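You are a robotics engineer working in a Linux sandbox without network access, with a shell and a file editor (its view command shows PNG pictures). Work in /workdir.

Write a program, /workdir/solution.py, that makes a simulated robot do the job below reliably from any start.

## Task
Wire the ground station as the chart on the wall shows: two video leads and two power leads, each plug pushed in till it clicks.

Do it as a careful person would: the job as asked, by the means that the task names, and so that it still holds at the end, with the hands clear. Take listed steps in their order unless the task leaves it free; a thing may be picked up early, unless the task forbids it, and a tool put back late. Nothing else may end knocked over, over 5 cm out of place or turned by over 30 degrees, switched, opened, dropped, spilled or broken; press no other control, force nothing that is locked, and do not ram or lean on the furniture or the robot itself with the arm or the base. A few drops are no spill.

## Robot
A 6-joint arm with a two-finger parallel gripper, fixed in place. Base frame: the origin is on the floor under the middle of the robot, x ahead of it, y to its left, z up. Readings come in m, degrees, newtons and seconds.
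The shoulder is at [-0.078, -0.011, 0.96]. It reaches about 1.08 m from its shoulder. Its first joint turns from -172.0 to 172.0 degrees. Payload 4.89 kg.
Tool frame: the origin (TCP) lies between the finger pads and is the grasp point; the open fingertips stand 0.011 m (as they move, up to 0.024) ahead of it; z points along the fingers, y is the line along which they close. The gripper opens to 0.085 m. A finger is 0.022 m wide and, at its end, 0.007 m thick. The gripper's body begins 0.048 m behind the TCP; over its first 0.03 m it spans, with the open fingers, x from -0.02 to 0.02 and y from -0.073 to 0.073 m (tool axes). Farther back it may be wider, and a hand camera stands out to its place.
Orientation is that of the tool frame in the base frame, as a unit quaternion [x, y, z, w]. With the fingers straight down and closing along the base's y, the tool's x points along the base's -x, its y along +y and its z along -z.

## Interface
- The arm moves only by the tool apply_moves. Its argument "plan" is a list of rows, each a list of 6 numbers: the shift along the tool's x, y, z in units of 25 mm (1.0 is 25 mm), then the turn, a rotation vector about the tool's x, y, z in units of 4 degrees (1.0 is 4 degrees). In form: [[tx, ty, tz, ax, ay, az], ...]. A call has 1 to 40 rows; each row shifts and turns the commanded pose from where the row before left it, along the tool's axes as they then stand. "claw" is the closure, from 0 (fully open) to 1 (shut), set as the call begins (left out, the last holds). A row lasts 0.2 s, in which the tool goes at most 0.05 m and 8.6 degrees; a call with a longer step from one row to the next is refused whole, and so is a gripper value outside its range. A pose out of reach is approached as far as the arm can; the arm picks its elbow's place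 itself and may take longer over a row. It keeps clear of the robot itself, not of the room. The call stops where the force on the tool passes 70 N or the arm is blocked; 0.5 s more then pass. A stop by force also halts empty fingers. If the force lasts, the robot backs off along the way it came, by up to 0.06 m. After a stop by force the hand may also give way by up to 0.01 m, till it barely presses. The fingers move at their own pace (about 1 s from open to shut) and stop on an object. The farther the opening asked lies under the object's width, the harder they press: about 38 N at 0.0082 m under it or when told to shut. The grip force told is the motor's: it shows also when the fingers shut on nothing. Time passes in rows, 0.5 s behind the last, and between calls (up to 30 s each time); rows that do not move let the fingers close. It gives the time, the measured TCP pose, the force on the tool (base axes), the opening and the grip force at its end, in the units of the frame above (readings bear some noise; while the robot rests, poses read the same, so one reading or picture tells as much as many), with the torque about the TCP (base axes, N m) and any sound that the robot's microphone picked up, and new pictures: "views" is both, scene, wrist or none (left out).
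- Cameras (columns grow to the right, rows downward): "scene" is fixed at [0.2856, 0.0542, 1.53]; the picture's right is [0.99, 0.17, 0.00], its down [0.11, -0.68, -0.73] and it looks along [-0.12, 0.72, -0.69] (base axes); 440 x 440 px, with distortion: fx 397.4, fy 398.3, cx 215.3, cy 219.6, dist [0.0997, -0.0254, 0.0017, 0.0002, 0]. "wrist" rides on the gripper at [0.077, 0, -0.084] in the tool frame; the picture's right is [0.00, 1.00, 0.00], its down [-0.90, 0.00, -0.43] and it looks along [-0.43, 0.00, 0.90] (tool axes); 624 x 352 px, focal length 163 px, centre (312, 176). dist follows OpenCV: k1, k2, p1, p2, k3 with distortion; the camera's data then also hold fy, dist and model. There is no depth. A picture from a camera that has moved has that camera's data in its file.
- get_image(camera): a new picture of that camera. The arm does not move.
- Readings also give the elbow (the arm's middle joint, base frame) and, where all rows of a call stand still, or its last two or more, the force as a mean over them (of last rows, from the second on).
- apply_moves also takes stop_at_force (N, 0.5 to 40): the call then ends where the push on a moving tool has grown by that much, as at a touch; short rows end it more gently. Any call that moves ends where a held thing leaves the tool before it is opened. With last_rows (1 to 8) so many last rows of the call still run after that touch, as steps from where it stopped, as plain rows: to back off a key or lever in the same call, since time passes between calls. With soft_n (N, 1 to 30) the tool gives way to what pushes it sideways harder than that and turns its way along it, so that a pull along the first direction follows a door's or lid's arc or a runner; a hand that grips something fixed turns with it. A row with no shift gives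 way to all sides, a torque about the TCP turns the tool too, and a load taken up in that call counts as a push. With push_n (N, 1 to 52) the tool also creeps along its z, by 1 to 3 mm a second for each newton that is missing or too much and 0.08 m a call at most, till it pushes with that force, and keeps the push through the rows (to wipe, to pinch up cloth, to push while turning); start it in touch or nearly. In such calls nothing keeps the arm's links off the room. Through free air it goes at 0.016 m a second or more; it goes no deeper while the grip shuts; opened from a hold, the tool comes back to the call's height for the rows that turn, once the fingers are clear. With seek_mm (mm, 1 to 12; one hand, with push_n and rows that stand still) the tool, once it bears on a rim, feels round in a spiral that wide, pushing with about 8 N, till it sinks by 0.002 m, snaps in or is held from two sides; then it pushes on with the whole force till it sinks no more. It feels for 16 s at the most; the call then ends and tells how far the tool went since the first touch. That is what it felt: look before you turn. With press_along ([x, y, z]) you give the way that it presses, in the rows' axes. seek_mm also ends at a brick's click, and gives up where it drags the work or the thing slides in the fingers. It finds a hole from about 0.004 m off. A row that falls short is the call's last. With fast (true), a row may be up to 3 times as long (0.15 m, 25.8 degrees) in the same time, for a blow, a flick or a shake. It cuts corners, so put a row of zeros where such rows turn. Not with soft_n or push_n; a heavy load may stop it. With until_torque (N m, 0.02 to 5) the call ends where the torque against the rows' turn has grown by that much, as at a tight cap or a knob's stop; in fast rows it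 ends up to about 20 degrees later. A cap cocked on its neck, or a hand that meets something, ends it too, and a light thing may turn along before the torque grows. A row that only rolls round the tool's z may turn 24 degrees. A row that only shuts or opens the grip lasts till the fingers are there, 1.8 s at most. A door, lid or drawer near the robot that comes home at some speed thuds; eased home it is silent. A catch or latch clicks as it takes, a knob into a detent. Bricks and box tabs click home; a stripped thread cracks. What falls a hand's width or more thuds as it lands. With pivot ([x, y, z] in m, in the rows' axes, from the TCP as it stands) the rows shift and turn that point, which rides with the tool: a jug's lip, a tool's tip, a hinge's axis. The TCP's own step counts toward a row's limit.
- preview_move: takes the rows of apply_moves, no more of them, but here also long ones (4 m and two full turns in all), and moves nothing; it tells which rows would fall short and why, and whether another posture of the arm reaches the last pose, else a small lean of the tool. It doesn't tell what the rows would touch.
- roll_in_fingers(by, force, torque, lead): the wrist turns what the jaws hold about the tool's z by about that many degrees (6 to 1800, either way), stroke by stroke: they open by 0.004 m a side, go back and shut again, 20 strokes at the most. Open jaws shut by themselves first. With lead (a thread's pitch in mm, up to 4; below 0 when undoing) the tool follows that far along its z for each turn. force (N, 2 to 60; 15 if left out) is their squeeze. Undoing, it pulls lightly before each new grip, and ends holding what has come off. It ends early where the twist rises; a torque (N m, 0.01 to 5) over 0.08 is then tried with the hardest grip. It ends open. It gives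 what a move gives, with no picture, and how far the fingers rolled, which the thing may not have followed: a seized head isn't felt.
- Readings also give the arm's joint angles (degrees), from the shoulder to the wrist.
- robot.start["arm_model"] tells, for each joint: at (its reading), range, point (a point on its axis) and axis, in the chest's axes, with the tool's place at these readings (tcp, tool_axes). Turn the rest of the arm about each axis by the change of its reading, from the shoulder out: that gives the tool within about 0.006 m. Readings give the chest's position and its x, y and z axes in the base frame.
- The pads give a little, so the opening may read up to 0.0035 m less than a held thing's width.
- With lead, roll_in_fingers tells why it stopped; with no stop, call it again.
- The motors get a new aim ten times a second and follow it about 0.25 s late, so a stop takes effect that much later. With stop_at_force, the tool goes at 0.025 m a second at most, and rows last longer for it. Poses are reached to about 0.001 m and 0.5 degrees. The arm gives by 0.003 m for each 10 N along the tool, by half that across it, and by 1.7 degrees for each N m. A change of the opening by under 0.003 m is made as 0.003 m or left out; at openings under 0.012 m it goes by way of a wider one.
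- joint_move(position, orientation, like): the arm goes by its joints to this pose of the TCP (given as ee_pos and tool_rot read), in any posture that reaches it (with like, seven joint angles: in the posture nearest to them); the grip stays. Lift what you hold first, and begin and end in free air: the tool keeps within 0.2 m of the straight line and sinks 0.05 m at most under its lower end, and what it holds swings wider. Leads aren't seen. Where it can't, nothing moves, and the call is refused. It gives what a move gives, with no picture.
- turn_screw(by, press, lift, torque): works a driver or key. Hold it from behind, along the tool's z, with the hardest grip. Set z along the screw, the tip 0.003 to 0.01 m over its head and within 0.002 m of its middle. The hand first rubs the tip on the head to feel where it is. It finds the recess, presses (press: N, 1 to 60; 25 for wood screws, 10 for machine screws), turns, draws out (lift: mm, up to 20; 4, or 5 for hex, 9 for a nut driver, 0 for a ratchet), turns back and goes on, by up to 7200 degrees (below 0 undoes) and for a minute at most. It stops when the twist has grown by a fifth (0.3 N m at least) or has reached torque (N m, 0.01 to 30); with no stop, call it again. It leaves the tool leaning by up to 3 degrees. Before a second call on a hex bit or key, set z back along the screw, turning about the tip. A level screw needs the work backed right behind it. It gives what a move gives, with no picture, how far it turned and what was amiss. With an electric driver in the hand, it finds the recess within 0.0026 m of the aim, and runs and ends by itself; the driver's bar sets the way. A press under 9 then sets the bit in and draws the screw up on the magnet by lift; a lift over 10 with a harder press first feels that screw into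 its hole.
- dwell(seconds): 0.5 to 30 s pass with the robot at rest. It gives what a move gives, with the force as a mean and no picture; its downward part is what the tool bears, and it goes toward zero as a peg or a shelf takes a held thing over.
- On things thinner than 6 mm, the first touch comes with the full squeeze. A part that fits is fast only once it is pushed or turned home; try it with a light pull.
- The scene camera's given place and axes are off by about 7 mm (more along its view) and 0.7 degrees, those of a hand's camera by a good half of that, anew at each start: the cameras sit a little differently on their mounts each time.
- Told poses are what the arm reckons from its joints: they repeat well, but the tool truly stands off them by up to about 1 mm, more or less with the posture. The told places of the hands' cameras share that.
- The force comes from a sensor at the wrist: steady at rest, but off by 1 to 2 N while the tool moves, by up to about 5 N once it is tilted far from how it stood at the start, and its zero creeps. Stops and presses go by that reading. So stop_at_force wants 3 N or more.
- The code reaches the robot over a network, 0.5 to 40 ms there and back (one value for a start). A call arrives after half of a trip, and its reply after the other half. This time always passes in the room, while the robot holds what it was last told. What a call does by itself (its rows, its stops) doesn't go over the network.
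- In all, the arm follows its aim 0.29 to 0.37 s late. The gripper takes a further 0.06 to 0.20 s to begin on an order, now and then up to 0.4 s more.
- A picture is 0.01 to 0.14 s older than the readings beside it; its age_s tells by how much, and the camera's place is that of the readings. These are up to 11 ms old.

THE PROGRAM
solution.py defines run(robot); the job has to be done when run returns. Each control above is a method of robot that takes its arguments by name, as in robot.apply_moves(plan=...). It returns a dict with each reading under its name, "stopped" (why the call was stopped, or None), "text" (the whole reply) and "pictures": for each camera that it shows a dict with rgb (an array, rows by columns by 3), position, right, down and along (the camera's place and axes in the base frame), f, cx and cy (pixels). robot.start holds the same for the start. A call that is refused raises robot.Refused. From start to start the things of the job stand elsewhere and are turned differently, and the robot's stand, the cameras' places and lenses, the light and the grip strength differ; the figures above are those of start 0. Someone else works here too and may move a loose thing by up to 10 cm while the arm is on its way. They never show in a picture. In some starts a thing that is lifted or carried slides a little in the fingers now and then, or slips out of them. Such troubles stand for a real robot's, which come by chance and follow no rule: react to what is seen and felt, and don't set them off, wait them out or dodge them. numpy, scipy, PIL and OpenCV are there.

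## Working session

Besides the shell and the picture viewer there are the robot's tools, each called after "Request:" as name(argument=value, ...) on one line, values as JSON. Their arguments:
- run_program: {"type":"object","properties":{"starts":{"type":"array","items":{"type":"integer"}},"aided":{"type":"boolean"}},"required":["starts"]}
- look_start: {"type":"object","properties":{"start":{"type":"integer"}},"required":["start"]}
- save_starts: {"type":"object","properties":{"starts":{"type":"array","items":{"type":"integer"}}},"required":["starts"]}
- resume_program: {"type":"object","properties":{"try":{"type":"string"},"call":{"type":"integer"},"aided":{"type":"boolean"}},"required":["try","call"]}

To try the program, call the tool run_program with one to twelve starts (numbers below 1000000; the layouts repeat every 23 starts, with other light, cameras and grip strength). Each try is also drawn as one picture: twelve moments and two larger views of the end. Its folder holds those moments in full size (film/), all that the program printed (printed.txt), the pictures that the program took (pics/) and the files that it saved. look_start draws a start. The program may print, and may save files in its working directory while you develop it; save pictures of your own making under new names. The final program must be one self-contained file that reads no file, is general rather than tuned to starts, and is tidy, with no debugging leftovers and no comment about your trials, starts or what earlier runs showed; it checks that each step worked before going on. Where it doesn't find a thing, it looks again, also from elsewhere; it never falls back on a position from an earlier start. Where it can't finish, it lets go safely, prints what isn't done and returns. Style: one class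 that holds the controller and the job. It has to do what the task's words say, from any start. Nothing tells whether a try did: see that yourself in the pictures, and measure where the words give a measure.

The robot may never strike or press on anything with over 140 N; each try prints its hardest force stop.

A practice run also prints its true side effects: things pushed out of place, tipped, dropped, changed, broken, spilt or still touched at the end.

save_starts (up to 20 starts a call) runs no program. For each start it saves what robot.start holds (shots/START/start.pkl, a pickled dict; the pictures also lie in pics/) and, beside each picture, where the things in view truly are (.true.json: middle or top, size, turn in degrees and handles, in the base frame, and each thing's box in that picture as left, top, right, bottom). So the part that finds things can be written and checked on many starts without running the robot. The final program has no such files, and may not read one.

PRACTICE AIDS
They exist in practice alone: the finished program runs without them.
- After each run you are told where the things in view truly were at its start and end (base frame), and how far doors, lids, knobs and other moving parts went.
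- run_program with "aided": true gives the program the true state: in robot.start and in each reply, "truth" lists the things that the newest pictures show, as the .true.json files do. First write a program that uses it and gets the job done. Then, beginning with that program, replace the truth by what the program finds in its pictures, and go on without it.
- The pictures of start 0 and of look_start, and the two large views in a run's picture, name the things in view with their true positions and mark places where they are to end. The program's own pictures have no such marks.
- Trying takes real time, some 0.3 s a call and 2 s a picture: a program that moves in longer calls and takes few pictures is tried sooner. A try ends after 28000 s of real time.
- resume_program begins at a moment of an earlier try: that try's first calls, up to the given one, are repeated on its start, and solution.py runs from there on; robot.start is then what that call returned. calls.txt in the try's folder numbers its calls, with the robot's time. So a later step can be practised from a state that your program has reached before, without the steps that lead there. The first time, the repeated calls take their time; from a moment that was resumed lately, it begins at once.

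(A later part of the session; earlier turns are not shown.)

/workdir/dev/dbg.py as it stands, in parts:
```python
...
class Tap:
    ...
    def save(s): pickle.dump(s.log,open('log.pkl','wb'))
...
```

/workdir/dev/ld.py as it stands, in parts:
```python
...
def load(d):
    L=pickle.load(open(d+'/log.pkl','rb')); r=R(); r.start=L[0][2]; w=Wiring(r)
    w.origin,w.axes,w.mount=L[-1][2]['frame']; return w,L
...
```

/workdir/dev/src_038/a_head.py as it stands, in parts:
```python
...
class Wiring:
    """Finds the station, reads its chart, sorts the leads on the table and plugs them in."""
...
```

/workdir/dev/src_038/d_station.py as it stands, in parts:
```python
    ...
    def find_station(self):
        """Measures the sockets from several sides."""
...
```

```bash
cd /workdir && sed -n 420,770p solution.py
```

```text
            plug = self.fit_plug(picture, colour, guess, range(20, 360, 20))[0]
            found.append(self.fit_plug(picture, colour, plug, [plug[3] + 180], contrast))
        plugs = []
        for plug, match in sorted(found, key=lambda entry: -entry[1]):
            if match > 0.8 and -0.3 < plug[1] < -0.012 and self.is_new(plug, plugs):
                plugs.append(plug)
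        return plugs

    def free_cable(self, picture, colour, liking):
        """The pose of a bit of the lead's cable with room beside it; `liking` scores the places."""
        points = self.table_grid(colour) - (self.LYING - 0.002) * Z
        maps, table = self.table_maps(picture, points)
        crowd = sum(maps.values()) + ~table
        offsets = self.grid(-0.028 * (X + Y), X * 0.002, Y * 0.002, 29, 29)
        headings = np.arange(-80, 100, 10)
        scores = []
        for heading in headings:
            along, across = np.abs(offsets @ self.way(heading)), np.abs(offsets @ self.way(heading + 90))
            line = (along < 0.016) * self.ramp(across, 0.002, 0.0005)
            sides = (along < 0.016) * (across > 0.005) * (across < 0.022)
            own = cv2.filter2D(maps[colour], -1, line / line.sum())
            scores.append(own - 4 * cv2.filter2D(crowd, -1, sides / sides.sum()))
        scores = np.array(scores) * (points[..., 1] < -0.07)
        worth = np.where(scores > 0.25, scores + liking(points), -np.inf)
        if np.isinf(worth.max()):
            return None
        k, row, column = np.unravel_index(worth.argmax(), worth.shape)
        return np.r_[points[row, column], headings[k], 0]

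    def filled_sockets(self):
        """The sockets before which a plug of the right colour shows."""
        filled = set()
        for x in (0.33, 0.11):
            picture = self.look([x, -0.06, 0.2], 0, 0, claw=1)
            table = self.sample(picture, self.grid(-0.13 * Y, X * 0.005, Y * 0.005, 90, 20))
            for colour, sockets in self.wiring.items():
                for socket in sockets:
                    corner = self.SOCKETS[socket] + [-0.003, -0.025, 0.0065]
                    top = self.sample(picture, self.grid(corner, X * 0.001, Y * 0.001, 7, 12))
                    tint = self.tints(top, np.median(table, (0, 1)))[colour]
                    if tint.mean() > 0.35:
                        filled.add(socket)
        return filled

    # ---- handling leads

    def overviews(self, colour):
        """Pictures of the table, first from over the lead's last known place."""
        if self.place[2] < 0.1:
            self.move(self.place * [1, 1, 0] + 0.11 * Z)
        near = np.clip(self.near.get(colour, 0.22), 0.1, 0.58)
        for place in ([near, -0.13, 0.24], [0.1, -0.11, 0.2], [0.5, -0.11, 0.2], [0.3, -0.22, 0.25]):
            yield self.look(place, 0, 0, claw=self.AJAR)

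    def survey(self, colour, count):
        """The lead's loose plugs from left to right."""
        plugs = []
        for picture in self.overviews(colour):
            plugs += [plug for plug in self.loose_plugs(picture, colour) if self.is_new(plug, plugs)]
            if len(plugs) >= count:
                break
        if plugs:
            self.near[colour] = plugs[0][0]
        return sorted(plugs[:count], key=lambda plug: plug[0])

    def grip_pose(self, thing):
        """The tool's place and axes with the fingertips beside a lying thing, just off the table."""
        turn = self.attitude(thing[3], self.TILT)
        tips = thing[:3] * [1, 1, 0] - 0.002 * self.way(thing[3]) + 0.0037 * Z
        return tips - 0.024 * turn[:, 2], turn

    def in_reach(self, plug):
        """Whether the hand can take a plug without its camera or knuckles meeting the station."""
        way = self.way(plug[3])
        return abs(plug[3]) < 140 and plug[1] + max(0.02 + 0.04 * abs(way[0]), 0.04 - 0.096 * way[1]) < 0

    def hover(self, thing):
        """Brings the open fingers over a lying thing. Returns a picture of it."""
        above, turn = self.grip_pose(thing)
        if not self.move(above + 0.09 * Z, turn, claw=self.AJAR):
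            raise self.Trouble("a lead lies out of reach")
        return self.look(above + 0.05 * Z, thing[3], self.TILT)

    def pick(self, colour, plug):
        """Takes a lying plug by its sides and lifts it. A close neighbour is first pushed aside."""
        offsets = itertools.chain([0], itertools.cycle([0.005, -0.005]))
        for _ in range(6):
            guess = plug
            plug, match = self.fit_plug(self.hover(guess), colour, guess, [guess[3] + 180])
            if match < 0.6 or not self.in_reach(plug):
                raise self.Trouble(f"the {colour} plug is not where it was")
            if np.linalg.norm(plug[:2] - guess[:2]) > 0.008 or self.way(plug[3]) @ self.way(guess[3]) < 0.97:
                continue
            place, turn = self.grip_pose(plug)
            place += next(offsets) * turn[:, 1]
            self.move(place + 0.02 * Z, turn, step=0.01, stop_at_force=6)
            self.move(place, turn, step=0.005, stop_at_force=6)
            if np.linalg.norm(self.place - place) < 0.003:
                if not self.grip(plug[:3]):
                    raise self.Trouble(f"the {colour} plug was not gripped")
                self.taken_from = plug
                self.carry(plug[:3] + 0.04 * Z, plug[3], step=0.015)
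                return plug
            if np.linalg.norm(self.place - place) > 0.017:
                break
            self.move(self.place - 0.004 * Z, step=0.001, rest=2, claw=self.SPREAD)
            self.move(self.place + 0.04 * Z)
        raise self.Trouble(f"something is in the way of the {colour} plug")

    def grip(self, middle):
        """Shuts the fingers on a plug. Returns whether they hold one."""
        self.move(self.place, claw=1, rest=2)
        self.held = (middle - self.place) @ self.turn * [1, 0, 1]
        if not 0.0105 < self.reading["gripper_width"] < 0.015:
            self.let_go()
        return self.held is not None

    def carry(self, place, heading=0, pitch=0, **options):
        """Takes the middle of the held plug to a place. Returns whether it got there."""
        turn = self.attitude(heading, self.TILT + pitch)
        there = self.move(place - turn @ self.held, turn, **{"step": 0.02, **options})
        if self.reading["gripper_width"] < 0.009:
            self.let_go()
            raise self.Trouble("the plug slipped out of the fingers")
        return there

    def draw(self, *pose, **options):
        """Carries the held plug and its lead along, without tugging at plugs that are in."""
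        if self.plugged:
            options["stop_at_force"] = 7
        if not self.carry(*pose, **options):
            self.tugged |= bool(self.plugged)
            raise self.Trouble("the lead could not be drawn along")

    @property
    def plug_place(self):
        return self.place + self.turn @ self.held

    def let_go(self, claw=AJAR):
        """Opens the fingers and draws them back and up."""
        self.held = None
        self.move(self.place, claw=claw, rest=2)
        self.move(self.place + 0.014 * self.turn[:, 0] * [1, 1, 0] + 0.02 * Z, step=0.01)
        self.move(self.place + 0.03 * Z)

    def lay(self, x, y, heading=0):
        """Sets the held plug down on the table."""
        self.carry([x, y, self.LYING + 0.0005], heading, step=0.005, stop_at_force=5)
        self.let_go(self.SPREAD)

    def lift_lead(self, plug, other):
        """Peels the held plug's lead off the table, so high that other loops slide off its end."""
        behind = (plug[:3] + other[:3]) / 2 - 0.08 * self.way(plug[3])
        self.draw(np.clip(behind, [0, -0.19, 0.19], [0.7, -0.08, 0.19]), plug[3] / 2)
        above = np.clip(other[:3] + 0.02 * Y, [0.02, -0.12, 0], [0.7, -0.07, 0])
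        pitch = np.interp(np.linalg.norm((self.origin + self.axes @ above)[:2]), [0.55, 0.7], [10, 48])
        self.draw(above + 0.38 * Z, 0, pitch)
        self.draw(above + 0.56 * Z, 0, pitch, step=0.012, smooth=True)

    def lower_lead(self, x, other_x):
        """Lands the hanging plug and lays the lead behind it in a U."""
        self.draw([other_x, -0.07, 0.5], 0, 48, step=0.012, smooth=True)
        self.carry([other_x, -0.015, 0.437], 0, 48, step=0.008, smooth=True)
        self.carry([other_x, -0.015, 0.4], 0, 48, step=0.0015)
        self.carry([other_x, -0.045, 0.34], 0, 35, step=0.012)
        self.carry([(x + other_x) / 2, -0.15, 0.19])
        self.carry([x, -0.125, 0.08])
        self.carry([x, -0.085, 0.03])
        self.lay(x, -0.085)

    def shift_lead(self, colour, plug, plugs, middle):
        """Lifts a lead by one of its plugs and lays it with both plugs about a place."""
        other = max(plugs, key=lambda other: np.linalg.norm(other[:2] - plug[:2]))
        side = 0.034 if (other - plug)[:3] @ self.way(plug[3] + 90) > 0 else -0.034
        self.lift_lead(self.pick(colour, plug), other)
        self.near[colour] = middle
        self.lower_lead(middle + side, middle - side)

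    def take_cable(self, colour, liking):
        """Pinches the lead's cable where there is room; `liking` scores the places."""
        found = (self.free_cable(picture, colour, liking) for picture in self.overviews(colour))
        guess = next((cable for cable in found if cable is not None), None)
        cable = None if guess is None else self.free_cable(
            self.hover(guess), colour, lambda points: -20 * np.linalg.norm(points - guess[:3], axis=-1))
        if cable is None:
            raise self.Trouble(f"the {colour} lead was not found")
        place, turn = self.grip_pose(cable)
        self.move(place + 0.05 * Z, turn)
        self.move(place - 0.003 * Z, turn, step=0.005, stop_at_force=4)
        self.move(self.place + 0.0005 * Z, claw=1, rest=4)
        if self.reading["gripper_width"] < 0.0008:
            self.let_go()
            raise self.Trouble(f"the {colour} cable was not gripped")

    def shake_out(self, colour, plugs, middle):
        """Lifts a lead by its cable and draws it out anew, for when its plugs cannot be taken."""
        sockets = self.open_sockets(colour)
        if plugs:
            tail = plugs[0][:3] - 0.05 * self.way(plugs[0][3])
            self.take_cable(colour, lambda points: -8 * np.linalg.norm(points - tail, axis=-1))
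        elif len(sockets) == 1:
            anchor = self.SOCKETS[sum(self.wiring[colour]) - sockets[0]]
            self.take_cable(colour, lambda points: 3 * np.linalg.norm(points - anchor, axis=-1))
        else:
            self.take_cable(colour, lambda points: 3 * points[..., 1])
        first = self.place, self.turn
        if len(sockets) == 1:
            middle = self.SOCKETS[sockets[0], 0] + 0.04
            way = [(self.place + 0.09 * Z, 12), ([middle, -0.08, 0.12], 12)]
        else:
            x = max(self.place[0], 0.02)
            way = [([x, -0.12, 0.3], 20), ([x, -0.07, 0.5], 55), ([middle + 0.03, -0.06, 0.44], 55),
                   ([middle - 0.03, -0.17, 0.1], 12)]
        self.near[colour] = middle
        for place, tilt in way + [([way[-1][0][0], -0.17, 0.035], 12)]:
            if not self.move(place, self.attitude(0, tilt), step=0.01, stop_at_force=5) and self.plugged:
                self.tugged = True
                self.move(first[0] + 0.01 * Z, first[1], step=0.01, stop_at_force=7)
                break
        self.let_go()

    def insert(self, colour, socket):
        """Feels the held plug's pin into a socket, pushes it home and lets go of it."""
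        mouth = self.SOCKETS[socket] - (0.014 + self.PINS[colour]) * Y - 0.0005 * Z
        self.draw(mouth - 0.05 * Y + 0.04 * Z)
        for aside, rise in ((0, 0), (0, 3), (0, -3), (2, 0), (-2, 0), (0, 6), (0, -6)):
            aim = mouth + np.array([aside, 0, rise]) / 1000
            self.carry(aim - 0.01 * Y, step=0.015)
            self.carry(aim - 0.005 * Y, rest=1)
            self.carry(aim + 0.009 * Y, step=0.002, stop_at_force=18)
            if (self.plug_place - mouth)[1] > 0.003 and self.push_home():
                self.plugged.add(socket)
                self.let_go()
                return
            for _ in range(2):
                self.carry(aim - 0.012 * Y, step=0.005)
        raise self.Trouble(f"the {colour} plug does not go into its socket")

    def push_home(self):
        """Pushes the held plug on, and rocks it if it wedges. Returns whether it clicked."""
        if not self.heard("snap"):
            self.carry(self.plug_place * [1, 0, 1] - 0.009 * Y, step=0.002, stop_at_force=24)
        for pitch in (-3, 0, 3, 6, 9, 12, 15, 12, 9, 6):
            if not self.heard("snap"):
                self.carry(self.plug_place, 0, pitch, rest=4, push_n=28, press_along=(Y @ self.turn).tolist())
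        return self.heard("snap")

    def press_again(self, socket):
        """Feels for a plug in a socket and pushes it to its stop. Returns whether one was there."""
        place = self.SOCKETS[socket] + [0, -0.031, 0.02]
        self.plugged.discard(socket)
        self.move(place + 0.07 * Z, self.attitude(0, self.TILT), claw=self.AJAR)
        self.move(place, step=0.005, stop_at_force=6)
        if self.grip(place - 0.02 * Z):
            self.move(self.place + 0.025 * Y, step=0.002, stop_at_force=28)
            if self.reading["gripper_width"] > 0.009:
                self.plugged.add(socket)
            self.let_go()
        return socket in self.plugged

    # ---- the job

    def put_back(self):
        """Lays a plug that is still in the fingers where it was taken from."""
        if self.held is not None:
            with contextlib.suppress(self.Trouble):
                self.carry(self.taken_from[:3] + 0.06 * Z, self.taken_from[3], stop_at_force=7)
                self.lay(*self.plug_place[:2], self.taken_from[3])

    def open_sockets(self, colour):
        return [socket for socket in self.wiring[colour] if socket not in self.plugged]

    def lies_ready(self, plugs, low, high):
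        """Whether both plugs lie side by side between two places, pointing toward the station."""
        return (len(plugs) == 2 and plugs[1][0] - plugs[0][0] > 0.015
                and all(low < plug[0] < high and -0.22 < plug[1] and abs(plug[3]) < 60 and self.in_reach(plug)
                        for plug in plugs))

    def attend(self, colour, middle, low, high, connect):
        """Gets a lead to lie in an open U between two places and, if asked, plugs it in."""
        failures = 0
        for _ in range(12):
            sockets = self.open_sockets(colour)
            if not sockets:
                return
            try:
                plugs = self.survey(colour, len(sockets))
                if len(plugs) < len(sockets) and connect and any(map(self.press_again, sockets)):
                    continue
                handy = [plug for plug in plugs if self.in_reach(plug)]
                ready = len(sockets) == 1 or self.lies_ready(plugs, low, high)
                if ready and not connect:
                    return
                if not handy or failures >= 3:
                    failures = 0
                    self.shake_out(colour, plugs, middle)
                elif ready and (failures < 2 or len(sockets) == 1):
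                    # Going to a far socket first would drag the lead's other plug under the others.
                    far = self.pick(colour, handy[0])[0] - self.SOCKETS[sockets[0], 0] > 0.36
                    self.insert(colour, sockets[-1] if far else sockets[0])
                else:
                    self.shift_lead(colour, handy[(failures + ready) % len(handy)], plugs, middle)
                failures = 0
            except self.Trouble as trouble:
                print("Trying again:", trouble)
                failures += 1
                self.put_back()

    def check_sockets(self):
        """Goes over the plugs that do not show in their sockets, or over all after a tug."""
        doubtful = self.plugged - (set() if self.tugged else self.filled_sockets())
        self.tugged = False
        for socket in sorted(doubtful):
            self.press_again(socket)

    def wire(self):
        """Sorts the leads along the table, then plugs in the video leads and the power leads."""
        first, second = sorted(("yellow", "white"), key=self.wiring.get)
        third, fourth = sorted(("red", "green"), key=self.wiring.get)
        # Each lead comes with the x at which it is laid and the two between which it may stay.
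        for colour, *places in ((third, 0.545, 0.46, 0.62), (second, 0.3, 0.2, 0.4),
                                (fourth, 0.652, 0.57, 0.72), (first, 0.11, 0.02, 0.2)):
            self.attend(colour, *places, connect=False)
        for _ in range(3):
            for colour, *places in ((first, 0.11, 0.02, 0.2), (second, 0.3, 0.18, 0.44),
                                    (third, 0.5, 0.43, 0.62), (fourth, 0.54, 0.43, 0.72)):
                self.attend(colour, *places, connect=True)
            self.check_sockets()
            if len(self.plugged) == len(self.SOCKETS):
                return

    def run(self):
        try:
            self.find_station()
            self.read_chart()
            self.wire()
        except (self.Trouble, self.robot.Refused) as trouble:
            print("Stopped:", trouble)
            self.put_back()
        self.move(self.place * [1, 1, 0] + max(self.place[2], 0.25) * Z, claw=0)
        undone = [colour for colour in self.PINS if colour not in self.wiring or self.open_sockets(colour)]
        print("Leads not plugged in: " + ", ".join(undone) if undone else "All eight plugs are in.")


def run(robot):
    Wiring(robot).run()
```

```bash
cd /workdir && head -30 runs/038_start61005/calls.txt | cut -c1-220; python3 - <<'E'
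from PIL import Image
import glob
fs=sorted(glob.glob('runs/038_start61005/pics/*_wrist.png'))[:10]
W,H=624,352
im=Image.new('RGB',(W*3,H*4))
for i,f in enumerate(fs):
    im.paste(Image.open(f),((i%3)*W,(i//3)*H))
im.save('/tmp/m61005.png')
print(fs)
E
```

```text
1 0.0 s get_image
2 1.7 s apply_moves
3 2.7 s apply_moves
4 3.8 s apply_moves
5 5.0 s apply_moves
6 6.3 s apply_moves
7 9.2 s apply_moves
8 11.6 s apply_moves
9 15.8 s apply_moves
10 18.5 s apply_moves
11 20.2 s apply_moves
12 21.5 s apply_moves
13 23.4 s apply_moves
14 25.3 s apply_moves
15 27.0 s apply_moves
16 28.2 s apply_moves
17 30.7 s apply_moves
18 33.5 s apply_moves
19 37.2 s apply_moves
20 43.0 s apply_moves
21 45.9 s apply_moves
22 51.6 s apply_moves
23 53.4 s apply_moves
24 55.9 s apply_moves
25 57.7 s apply_moves
26 59.2 s apply_moves
27 60.8 s apply_moves
28 62.7 s apply_moves
29 63.9 s apply_moves
30 64.8 s apply_moves
['runs/038_start61005/pics/000_wrist.png', 'runs/038_start61005/pics/002_wrist.png', 'runs/038_start61005/pics/003_wrist.png', 'runs/038_start61005/pics/004_wrist.png', 'runs/038_start61005/pics/005_wrist.png', 'runs/038_start61005/pics/007_wrist.png', 'runs/038_start61005/pics/008_wrist.png', 'runs/038_start61005/pics/009_wrist.png', 'runs/038_start61005/pics/011_wrist.png', 'runs/038_start61005/pics/012_wrist.png']
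```

View /workdir/runs/038_start61005/film.png

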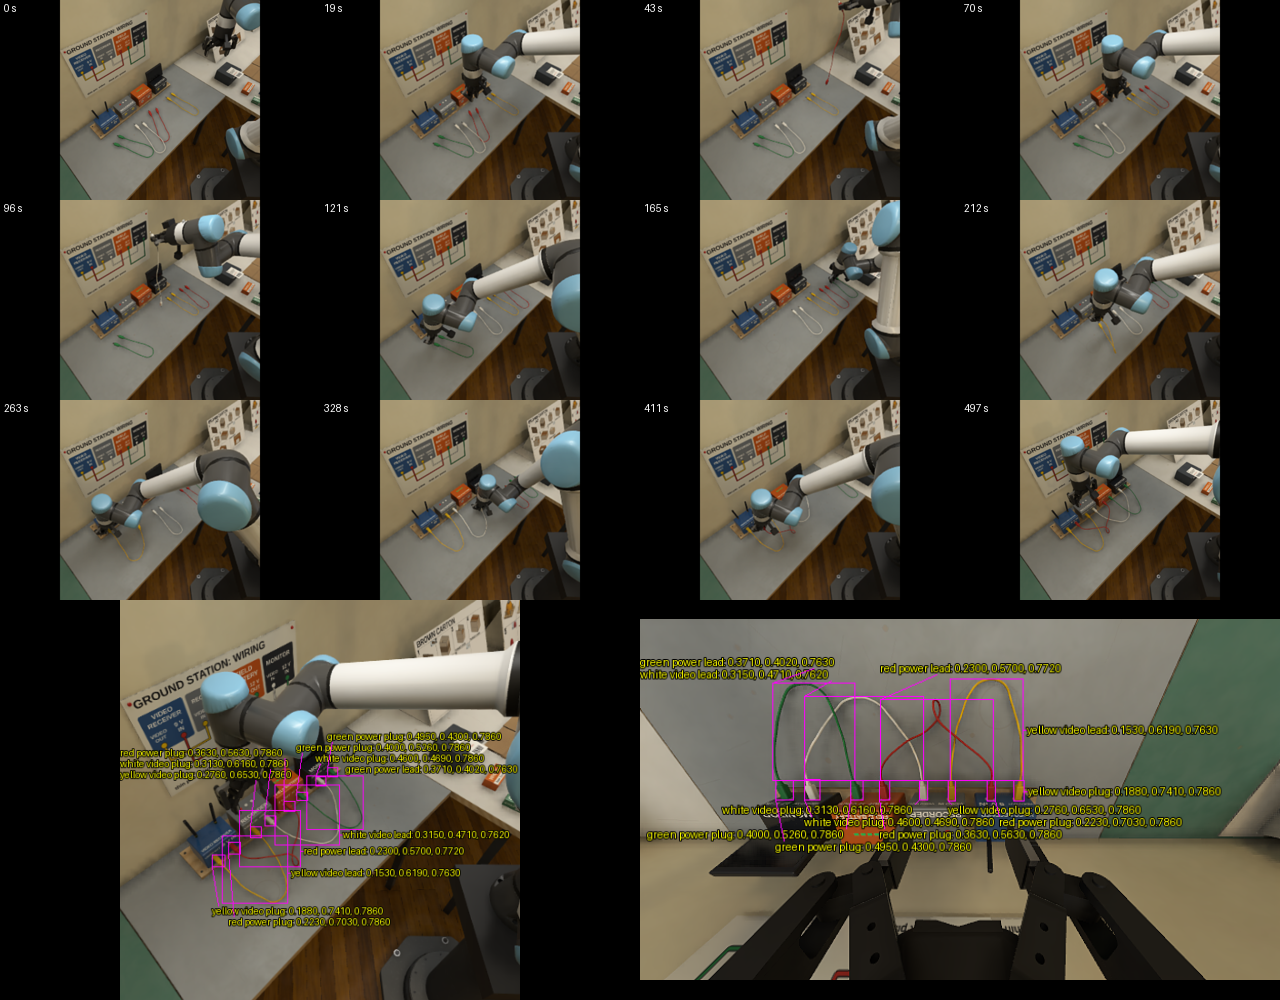

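View /tmp/m61005.png

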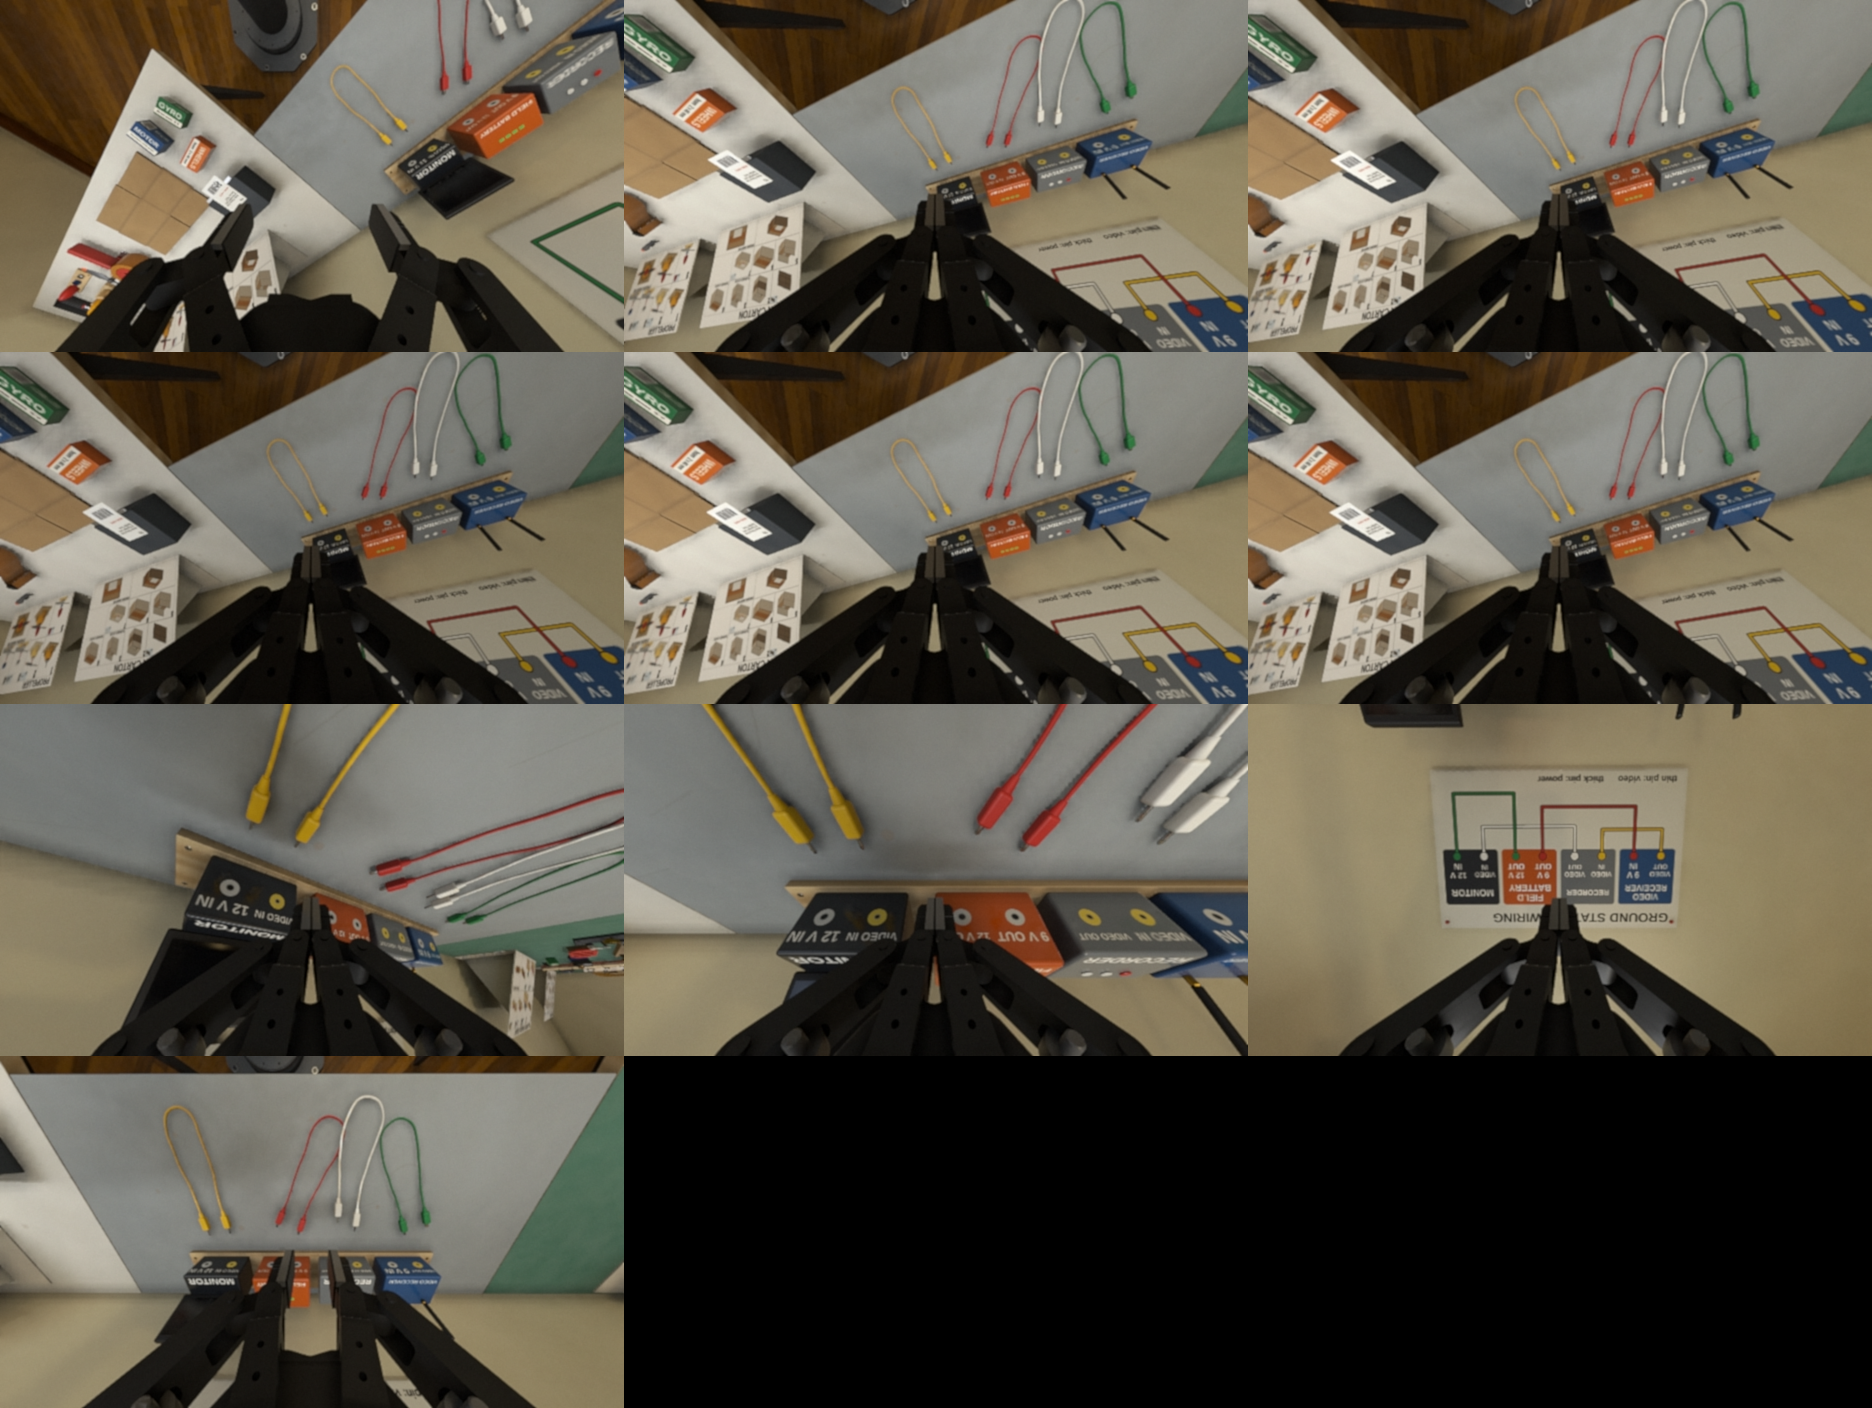

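```bash
cd /workdir && for s in 61001 61002 61003 61004 61005 61006 61007; do echo "== $s: $(ls runs/038_start$s/pics | grep wrist.png | head -12 | cut -c1-3 | tr '\n' ' ')"; head -12 runs/038_start$s/calls.txt | awk '{printf "%s ", $2} END {print ""}'; done; ls dev; cat runs/038_start61005/pics/003_wrist.json
```

```text
== 61001: 000 002 003 005 006 007 009 010 011 013 015 042 
0.0 3.3 5.7 7.7 9.9 12.2 14.8 17.1 20.7 23.4 25.1 26.4 
== 61002: 000 002 003 005 006 007 009 010 011 013 015 042 
0.0 3.4 5.6 7.8 10.1 12.4 14.8 17.2 21.1 23.9 25.8 27.0 
== 61003: 000 002 003 005 006 007 009 010 012 013 016 043 
0.0 3.3 5.4 7.6 9.9 12.2 14.9 17.3 21.3 24.0 25.7 26.9 
== 61004: 000 002 003 004 006 007 008 010 011 013 015 042 
0.0 2.3 4.5 6.5 8.6 10.9 13.5 15.8 19.5 22.2 24.2 25.4 
== 61005: 000 002 003 004 005 007 008 009 011 012 015 042 
0.0 1.7 2.7 3.8 5.0 6.3 9.2 11.6 15.8 18.5 20.2 21.5 
== 61006: 000 002 003 004 006 007 008 010 011 013 015 042 
0.0 2.4 4.6 6.8 9.2 11.6 14.3 16.9 20.5 23.3 25.1 26.4 
== 61007: 000 002 003 004 006 007 008 010 011 013 015 042 
0.0 2.4 4.6 6.9 9.2 11.5 14.2 16.6 20.5 23.4 25.2 26.5 
ba0.py
base.py
build.sh
c1.py
crop.py
dbg.py
ds.py
e1.py
e2.py
e3.py
e4.py
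e5.py
e6.py
e7.py
e8.py
ed.py
fault.py
final.py
final_031.py
final_038.py
fp.py
gain.py
gain2.py
gain3.py
ik.py
lay.pkl
ld.py
mont.py
pc.py
pj.py
pr.py
r.py
res.py
sol_014.py
sq.sh
src_015
src_017
src_026
src_029
src_038
st.pkl
sum.sh
sv.py
t1.py
t10.py
t11.py
t12.py
t2.py
t3.py
t4.py
t5.py
t6.py
t7.py
t8.py
t9.py
util.py
{"position": [0.2068, 0.2647, 1.1049], "right": [-0.3987, 0.9157, 0.0504], "down": [0.7006, 0.2686, 0.661], "along": [0.5918, 0.2988, -0.7487], "f": 162.9, "cx": 312.0, "cy": 176.0, "age_s": 0.096}
```

```bash
cd /workdir && cat dev/build.sh dev/final.py; ls dev/src_038 src 2>/dev/null; cat dev/r.py; cat dev/dbg.py | head -80; cat runs/038_start61005/pics/000_wrist.json; echo; cat runs/038_start61005/pics/002_wrist.json
```

```text
cd /workdir; cat src/*.py dev/dbg.py $1 > solution.py
"""builds the finished solution.py from src"""
import glob,re
s=''.join(open(f).read() for f in sorted(glob.glob('/workdir/src/*.py')))
s=''.join(l for l in s.splitlines(True) if not re.match(r'\s*note\(',l))
s=s.replace('self.carry(aim - 0.005 * Y, rest=1, views="wrist")','self.carry(aim - 0.005 * Y, rest=1)')
s=re.sub(r'\n+(    # ---- )',r'\n\n\1',s)
s=s.rstrip()+'\n\n\ndef run(robot):\n    Wiring(robot).run()\n'
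assert 'note(' not in s
open('/workdir/solution.py','w').write(s)
dev/src_038:
a_head.py
b_move.py
c_cam.py
d_station.py
d_tchart.py
e_plugs.py
f_hand.py
g_job.py

src:
a_head.py
b_move.py
c_cam.py
d_station.py
d_tchart.py
e_plugs.py
f_hand.py
g_job.py
def run(robot):
    t=Tap(robot); w=Wiring(t); t.w=w
    try: w.run()
    finally: t.save()


import pickle, time
def note(*a):
    with open('trace.txt','a') as f: print(*a,file=f)
class Tap:
    """development wrapper: records each call"""
    def __init__(s, r): s.r=r; s.start=r.start; s.Refused=r.Refused; s.log=[('start',{},dict(r.start))]; s.w=None; s.tag=''
    def __getattr__(s, name):
        def f(**kw):
            o=getattr(s.r,name)(**kw); d=dict(o); w=s.w
            d['frame']=(w.origin.copy(),w.axes.copy(),w.mount.copy()); d['tag']=s.tag
            s.log.append((name,kw,d))
            if 'ee_pos' in o:
                p=(np.array(o['ee_pos'])-w.origin)@w.axes*1000; R=w.axes.T@Rotation.from_quat(o['tool_rot']).as_matrix()
                note('  #%d %s t=%.0f p=%s hd=%.1f tilt=%.1f F=%s w=%.1f %s %s %s %s'%(len(s.log)-1,name[:5],o['clock'],np.round(p,1),np.degrees(np.arctan2(-R[1,1],-R[0,1])),np.degrees(np.arcsin(np.clip(-R[2,0],-1,1))),np.round(np.array(o['force'])@w.axes,1),o['gripper_width']*1000,
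                      {k:v for k,v in kw.items() if k!='plan'},len(kw.get('plan',[])),o['stopped'] or '',o.get('heard','')))
            if o.get('pictures') and 'truth' in o and w.held is not None and 'ee_pos' in o:
                P=[x for x in o['truth'] if 'plug' in x['name']]
                if P:
                    x=min(P,key=lambda x:np.linalg.norm(np.array(x['centre'])-o['ee_pos'])); c=(np.array(x['centre'])-w.origin)@w.axes
                    note('      truth',x['name'],(c*1000).round(1),'inhand',((c-p/1000)@R*1000).round(1),'held',(w.held*1000).round(1),x.get('yaw'),x.get('tilt'),x.get('foot_top_z'))
                    for x2 in P:
                        if x2['name']==x['name'] and x2 is not x: note('      other',((np.array(x2['centre'])-w.origin)@w.axes*1000).round(),round((x2['yaw']-np.degrees(np.arctan2(w.axes[1,0],w.axes[0,0]))+90+180)%360-180),x2.get('tilt'))
            return o
        return f
    def save(s): pickle.dump(s.log,open('log.pkl','wb'))
np.set_printoptions(suppress=True,linewidth=200)
{"position": [0.3623, 0.1972, 1.1556], "right": [-0.0003, 1.0, -0.0001], "down": [0.9034, 0.0003, 0.429], "along": [0.429, 0.0, -0.9034], "f": 162.9, "cx": 312.0, "cy": 176.0, "age_s": 0.115}
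{"position": [0.2066, 0.265, 1.105], "right": [-0.3991, 0.9156, 0.0483], "down": [0.6993, 0.2699, 0.6619], "along": [0.5931, 0.2979, -0.748], "f": 162.9, "cx": 312.0, "cy": 176.0, "age_s": 0.115}
```

```bash
cd /workdir && python3 - <<'E'
import glob, json, os, numpy as np
# look for other runs in which consecutive early wrist pictures were taken from the same place
n=0
for d in sorted(glob.glob('runs/0[0-9][0-9]_start*')):
    fs=sorted(glob.glob(d+'/pics/*_wrist.json'))
    if len(fs)<8: continue
    n+=1
    P=np.array([json.load(open(f))['position'] for f in fs])
    dd=np.linalg.norm(np.diff(P[:9],axis=0),axis=1)
    if (dd<0.015).any(): print(d, np.round(dd,3))
print(n)
E
```

```text
runs/004_start4 [0.314 0.087 0.1   0.22  0.128 0.127 0.138 0.   ]
runs/005_start4 [0.418 0.05  0.    0.04  0.05  0.013 0.005 0.003]
runs/020_start105 [0.    0.014 0.002 0.016 0.003 0.025 0.003 0.044]
runs/021_start106 [0.    0.013 0.006 0.016 0.001 0.028 0.05 ]
runs/022_start2 [0.    0.008 0.001 0.016 0.009 0.023 0.006 0.041]
runs/025_start2 [0.015 0.006 0.008 0.01  0.006 0.008 0.007 0.008]
runs/038_start61005 [0.177 0.    0.    0.    0.001 0.305 0.125 0.241]
141
```

```bash
cd /workdir && diff -r src dev/src_038 && cat > dev/s1.py <<'E'
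def run(robot):
    class P:
        def __init__(s): s.start=robot.start; s.Refused=robot.Refused
        def get_image(s,**k): return robot.get_image(**k)
        def apply_moves(s,**k):
            pv=robot.preview_move(plan=k['plan']); print('PREVIEW',pv['text'][:900])
            o=robot.apply_moves(**k); print('MOVE',len(k['plan']),o['text'][:1100]); print(); return o
    print(robot.start['text'][:900]); print(robot.start['arm_model'])
    w=Wiring(P())
    w.find_station()
    print(w.origin,w.axes)
E
sh dev/build.sh dev/s1.py
```

```text
(no output)
```

Request:
run_program(starts=[61005])

```text
start 61005: the program ran to its end; ended at 12 s after 15 calls; force stops 0; side effects: none; picture: runs/039_start61005/film.png
truly, at the start (base frame, m): yellow video lead middle [0.366, 0.309, 0.743]; yellow video plug middle [0.423, 0.414, 0.746], turned -39.0 degrees; yellow video plug middle [0.458, 0.385, 0.746], turned -39.0 degrees; white video lead middle [0.147, 0.504, 0.744]; white video plug middle [0.228, 0.601, 0.746], turned -46.0 degrees; white video plug middle [0.24, 0.558, 0.746], turned -44.0 degrees; red power lead middle [0.218, 0.466, 0.743]; red power plug middle [0.316, 0.528, 0.746], turned -65.0 degrees; red power plug middle [0.334, 0.486, 0.746], turned -70.0 degrees; green power lead middle [0.104, 0.582, 0.743]; green power plug middle [0.123, 0.696, 0.746], turned -21.0 degrees; green power plug middle [0.166, 0.68, 0.746], turned -21.0 degrees; address label middle [0.578, -0.016, 0.815], turned -45.0 degrees; label feeder middle [0.605, 0.011, 0.777], turned -45.0 degrees; wheel box middle [0.494, -0.093, 0.755], turned -40.0 degrees
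truly, at the end (base frame, m): yellow video lead middle [0.366, 0.309, 0.743]; yellow video plug middle [0.423, 0.414, 0.746], turned -39.0 degrees; yellow video plug middle [0.458, 0.385, 0.746], turned -39.0 degrees; white video lead middle [0.147, 0.504, 0.744]; white video plug middle [0.228, 0.601, 0.746], turned -46.0 degrees; white video plug middle [0.24, 0.558, 0.746], turned -44.0 degrees; red power lead middle [0.218, 0.466, 0.743]; red power plug middle [0.316, 0.528, 0.746], turned -65.0 degrees; red power plug middle [0.334, 0.486, 0.746], turned -70.0 degrees; green power lead middle [0.104, 0.582, 0.743]; green power plug middle [0.123, 0.696, 0.746], turned -21.0 degrees; green power plug middle [0.166, 0.68, 0.746], turned -21.0 degrees
e robot's body; short by 0.037 m and 2.0 degrees; another posture of the arm reaches the last pose)
MOVE 12 clock: 5.1
ee_pos: [0.2948, 0.3067, 1.044]
tool_rot: [-0.199, 0.97, 0.053, 0.131]
force: [0.0, 0.6, -0.1]
torque: [-0.08, 0.0, -0.05]
gripper_width: 0.0
finger_force: 30.2
joint angles: [31.9, -25.4, 0.0, 129.5, 120.4, 89.5, 8.8]
elbow: [-0.0992, -0.091, 1.344]
out of reach, approached as far as the arm can: row 1 (row 1: the arm would meet the robot's body; short by 0.037 m and 2.0 degrees)
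joints allow a turn about the tool's z of: [160.0, -180.0]
chest position: [0.0002, 0.0001, 0.96]
chest axes: [[1.0, 0.0, 0.0], [0.0, 1.0, 0.0], [0.0, 0.0, 1.0]]

PREVIEW would fall short: row 1, 2, 3, 4, 5, 6, 7, 8 (row 1: the arm would meet the robot's body; short by 0.038 m and 5.0 degrees; another posture of the arm reaches the last pose)
MOVE 9 clock: 6.3
ee_pos: [0.2948, 0.3074, 1.0429]
tool_rot: [-0.199, 0.97, 0.053, 0.131]
force: [-0.1, 0.2, 0.3]
torque: [-0.05, 0.0, -0.04]
gripper_width: 0.0
finger_force: 30.1
joint angles: [32.1, -25.2, 0.0, 129.6, 120.6, 89.6, 8.9]
elbow: [-0.0969, -0.09, 1.3437]
out of reach, approached as far as the arm can: row 1 (row 1: the arm would meet the robot's body; short by 0.038 m and 5.0 degrees)
joints allow a turn about the tool's z of: [160.0, 0.0]
chest position: [0.0002, 0.0001, 0.96]
chest axes: [[1.0, 0.0, 0.0], [0.0, 1.0, 0.0], [0.0, 0.0, 1.0]]

PREVIEW every row is in reach
MOVE 9 clock: 9.3
ee_pos: [0.4202, 0.4218, 0.8369]
tool_rot: [-0.621, 0.739, 0.168, 0.2]
force: [-2.0, 0.1, 1.0]
torque: [-0.13, -0.22, -0.18]
gripper_width: 0.0
finger_force: 30.3
joint angles: [24.4, 20.6, 0.0, 130.5, 169.2, 65.4, -51.7]
elbow: [0.1931, 0.0681, 1.3581]
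joints allow a turn about the tool's z of: [220.0, -120.0]
chest position: [0.0002, 0.0001, 0.96]
chest axes: [[1.0, 0.0, 0.0], [0.0, 1.0, 0.0], [0.0, 0.0, 1.0]]

PREVIEW every row is in reach
MOVE 6 clock: 12.1
ee_pos: [0.3996, 0.4879, 0.818]
tool_rot: [-0.378, 0.909, 0.065, 0.161]
force: [-0.4, 0.1, 0.0]
torque: [-0.04, -0.05, -0.05]
gripper_width: 0.0
finger_force: 30.5
joint angles: [41.7, 26.4, 0.0, 120.8, 167.2, 89.0, -3.3]
elbow: [0.196, 0.131, 1.3411]
joints allow a turn about the tool's z of: [170.0, -170.0]
chest position: [0.0002, 0.0001, 0.96]
chest axes: [[1.0, 0.0001, 0.0], [-0.0001, 1.0, 0.0], [0.0, 0.0, 1.0]]

[0.19559993 0.74864801 0.73931736] [[ 0.70493598  0.70927094  0.        ]
 [-0.70927094  0.70493598  0.        ]
 [ 0.          0.          1.        ]]
```

```bash
cd /workdir && cp dev/final_038.py solution.py && head -75 runs/039_start61005/printed.txt | cut -c1-1500; cat dev/ik.py | head -60
```

```text
clock: 0.0
ee_pos: [0.4392, 0.1977, 1.0701]
tool_rot: [0.0, 1.0, 0.0, 0.0]
force: [0.0, 0.0, 0.0]
torque: [0.0, 0.0, 0.0]
gripper_width: 0.0853
finger_force: 0.0
joint angles: [9.3, -10.9, 0.0, 110.5, 99.5, 90.0, 9.3]
elbow: [-0.02, -0.0061, 1.377]
chest position: [0.0002, 0.0001, 0.96]
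chest axes: [[1.0, 0.0, 0.0], [0.0, 1.0, 0.0], [0.0, 0.0, 1.0]]
{'at': [9.28, -10.9, 0.0, 110.46, 99.51, 90.01, 9.31], 'range': [[-170.0, 170.0], [-95.0, 112.0], [0.0, 0.0], [2.0, 164.0], [-66.0, 273.0], [-170.0, 170.0], [-175.0, 175.0]], 'point': [[0.06, 0.0, 0.0], [0.0377, 0.1362, 0.0], [0.0377, 0.1362, 0.0], [-0.0205, -0.0061, 0.4173], [0.361, 0.0563, 0.3523], [0.3406, 0.1816, 0.3523], [0.4392, 0.1977, 0.2522]], 'axis': [[0.0, 0.0, 1.0], [-0.1613, 0.9869, 0.0], [0.0, 0.0, 0.0], [-0.1613, 0.9869, 0.0], [0.1613, -0.9869, 0.0], [-0.9869, -0.1613, 0.0007], [-0.0007, -0.0003, -1.0]], 'slides': [False, False, False, False, False, False, False], 'tcp': [0.4391, 0.1977, 0.1101], 'tool_axes': [[-1.0, 0.0005, 0.0007], [0.0005, 1.0, -0.0003], [-0.0007, -0.0003, -1.0]]}
PREVIEW would fall short: row 5, 6, 7, 8, 9 (row 5: the arm would meet the robot's body; short by 0.008 m and 1.0 degrees; no clear posture reaches the last pose from here; it does with the tool turned by [-9.0, -9.0, -7.0] degrees about the base axes)
MOVE 10 clock: 1.7
ee_pos: [0.2947, 0.3065, 1.0443]
tool_rot: [-0.2, 0.969, 0.052, 0.132]
force: [0.2, 0.6, 0.0]
torque: [-0.09, 0.03, -0.03]
gripper_width: 0.0
finger_force: 30.2
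joint angles: [32.0, -25.5, 0.0, 129.5, 120.4, 89.7, 8.8]
elbow: [-0.0992, -0.091, 1.344]
out of reach, approached as far as the arm can: row 5 (row 5: the arm would meet the robot's body; short by 0.008 m and 1.0 degrees)
joints allow a turn about the tool's z of: [160.0, -180.0]
chest position: [0.0002, 0.0001, 0.96]
chest axes: [[1.0, 0.0001, 0.0], [-0.0001, 1.0, 0.0], [0.0, 0.0, 1.0]]

PREVIEW would fall short: row 1, 2, 3, 4, 5, 6, 7 (row 1: the arm would meet the robot's body; short by 0.038 m and 4.0 degrees; another posture of the arm reaches the last pose)
MOVE 8 clock: 2.7
ee_pos: [0.2948, 0.3066, 1.044]
tool_rot: [-0.199, 0.97, 0.053, 0.131]
force: [0.1, 0.2, 0.0]
torque: [-0.04, 0.02, -0.03]
gripper_width: 0.0
finger_force: 30.0
joint angles: [31.9, -25.4, 0.0, 129.5, 120.4, 89.5, 8.8]
elbow: [-0.0992, -0.091, 1.344]
out of reach, approached as far as the arm can: row 1 (row 1: the arm would meet the robot's body; short by 0.038 m and 4.0 degrees)
joints allow a turn about the tool's z of: [160.0, -180.0]
chest position: [0.0002, 0.0001, 0.96]
chest axes: [[1.0, 0.0, 0.0], [0.0, 1.0, 0.0], [0.0, 0.0, 1.0]]

PREVIEW would fall short: row 1, 2, 3, 4, 5, 6, 7, 8, 9, 10, 11 (row 1: the arm would meet the robot's body; short by 0.039 m and 2.0 degrees; another posture of the arm reaches the last pose)
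MOVE 12 clock: 3.8
ee_pos: [0.2948, 0.3067, 1.044]
tool_rot: [-0.199, 0.97, 0.053, 0.131]
force: [0.1, 0.2, 0.0]
torque: [-0.04, 0.0, -0.03]
gripper_width: 0.0
finger_force: 30.7
joint angles: [31.9, -25.4, 0.0, 129.5, 120.4, 89.5, 8.8]
elbow: [-0.0992, -0.091, 1.344]
out of reach, approached as far as the arm can: row 1 (row 1: the arm would meet the robot's body; short by 0.039 m and 2.0 degrees)
joints allow a turn about the tool's z of: [160.0, -180.0]
chest position: [0.0002, 0.0001, 0.96]
chest axes: [[1.0, 0.0, 0.0], [0.0, 1.0, 0.0], [0.0, 0.0, 1.0]]

PREVIEW would fall short: row 1, 2, 3, 4, 5, 6, 7, 8, 9, 10, 11 (row 1: the arm would meet the robot's body; short by 0.037 m and 2.0 degrees; another posture of the arm reaches the last pose)
MOVE 12 clock: 5.1
ee_pos: [0.2948, 0.3067, 1.044]
tool_rot: [-0.199, 0.97, 0.053, 0.131]
force: [0.0, 0.6, -0.1]
torque: [-0.08, 0.0, -0.05]
gripper_width: 0.0
finger_force: 30.2
joint angles: [31.9, -25.4, 0.0, 129.5, 120.4, 89.5, 8.8]
elbow: [-0.0992, -0.091, 1.344]
out of reach, approached as far as the arm can: row 1 (row 1: the arm would meet the robot's body; short by 0.037 m and 2.0 degrees)
joints allow a turn about the tool's z of: [160.0, -180.0]
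chest position: [0.0002, 0.0001, 0.96]
chest axes: [[1.0, 0.0, 0.0], [0.0, 1.0, 0.0], [0.0, 0.0, 1.0]]

PREVIEW would fall short: row 1, 2, 3, 4, 5, 6, 7, 8 (row 1: the arm would meet the robot's body; short by 0.038 m and 5.0 degrees; another posture of the arm reaches the last pose)
MOVE 9 clock: 6.3
ee_pos: [0.2948, 0.3074, 1.0429]
from ld import *
from scipy.spatial.transform import Rotation as Rot
D=list(data()); M=D[0][2][0][2]['arm_model']
J=[0,1,3,4,5,6]; P=np.array(M['point'])[J]; A=np.array(M['axis'])[J]; A/=np.linalg.norm(A,axis=1,keepdims=True); at=np.array(M['at'])[J]; rng=np.array(M['range'])[J]
def fk(q):
    p=np.array(M['tcp']); R=np.array(M['tool_axes']).T
    for j in range(5,-1,-1):
        r=Rot.from_rotvec(A[j]*np.radians(q[j]-at[j])).as_matrix(); p=P[j]+r@(p-P[j]); R=r@R
    return p+[0,0,0.96],R
def ik(w,place,heading,tilt):
    p=w.origin+w.axes@np.array(place); R=w.axes@w.attitude(heading,tilt)
    def f(q):
        a,b=fk(q); return np.r_[(a-p)*1000,Rot.from_matrix(b@R.T).as_rotvec()*1000]
    az=np.degrees(np.arctan2(p[1],p[0]))
    r=least_squares(f,np.clip([az-8,40,80,130,90,az-50+heading*-1],rng[:,0]+1,rng[:,1]-1),bounds=rng.T)
    return np.linalg.norm(r.fun),r.x
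if __name__=='__main__':
    W={k:w for k,w,L in D}
    for name,pose in [('socket0',([0,-0.012,0.068],0,12)),('sock0 up',([0,-0.02,0.12],0,12)),('pick -50',([-0.05,-0.06,0.11],0,12)),('pick 30',([0.03,-0.06,0.11],0,12))]+[('%s t%d'%(p,t),(p,0,t)) for p in ([0.1,-0.04,0.46],[0.15,-0.04,0.46],[0.0,-0.05,0.46],[0.15,-0.08,0.58],[0.66,0,0.46],[0.66,-0.15,0.2]) for t in (40,60,80)]:
        out=[ik(W[k],*pose) for k in (0,5,9,10,12,18,19)]
        print(name.ljust(28),' '.join(('ok%3d/%3d'%(q[2],q[4]) if e<0.5 else '-- %3.0f   '%e) for e,q in out))
```

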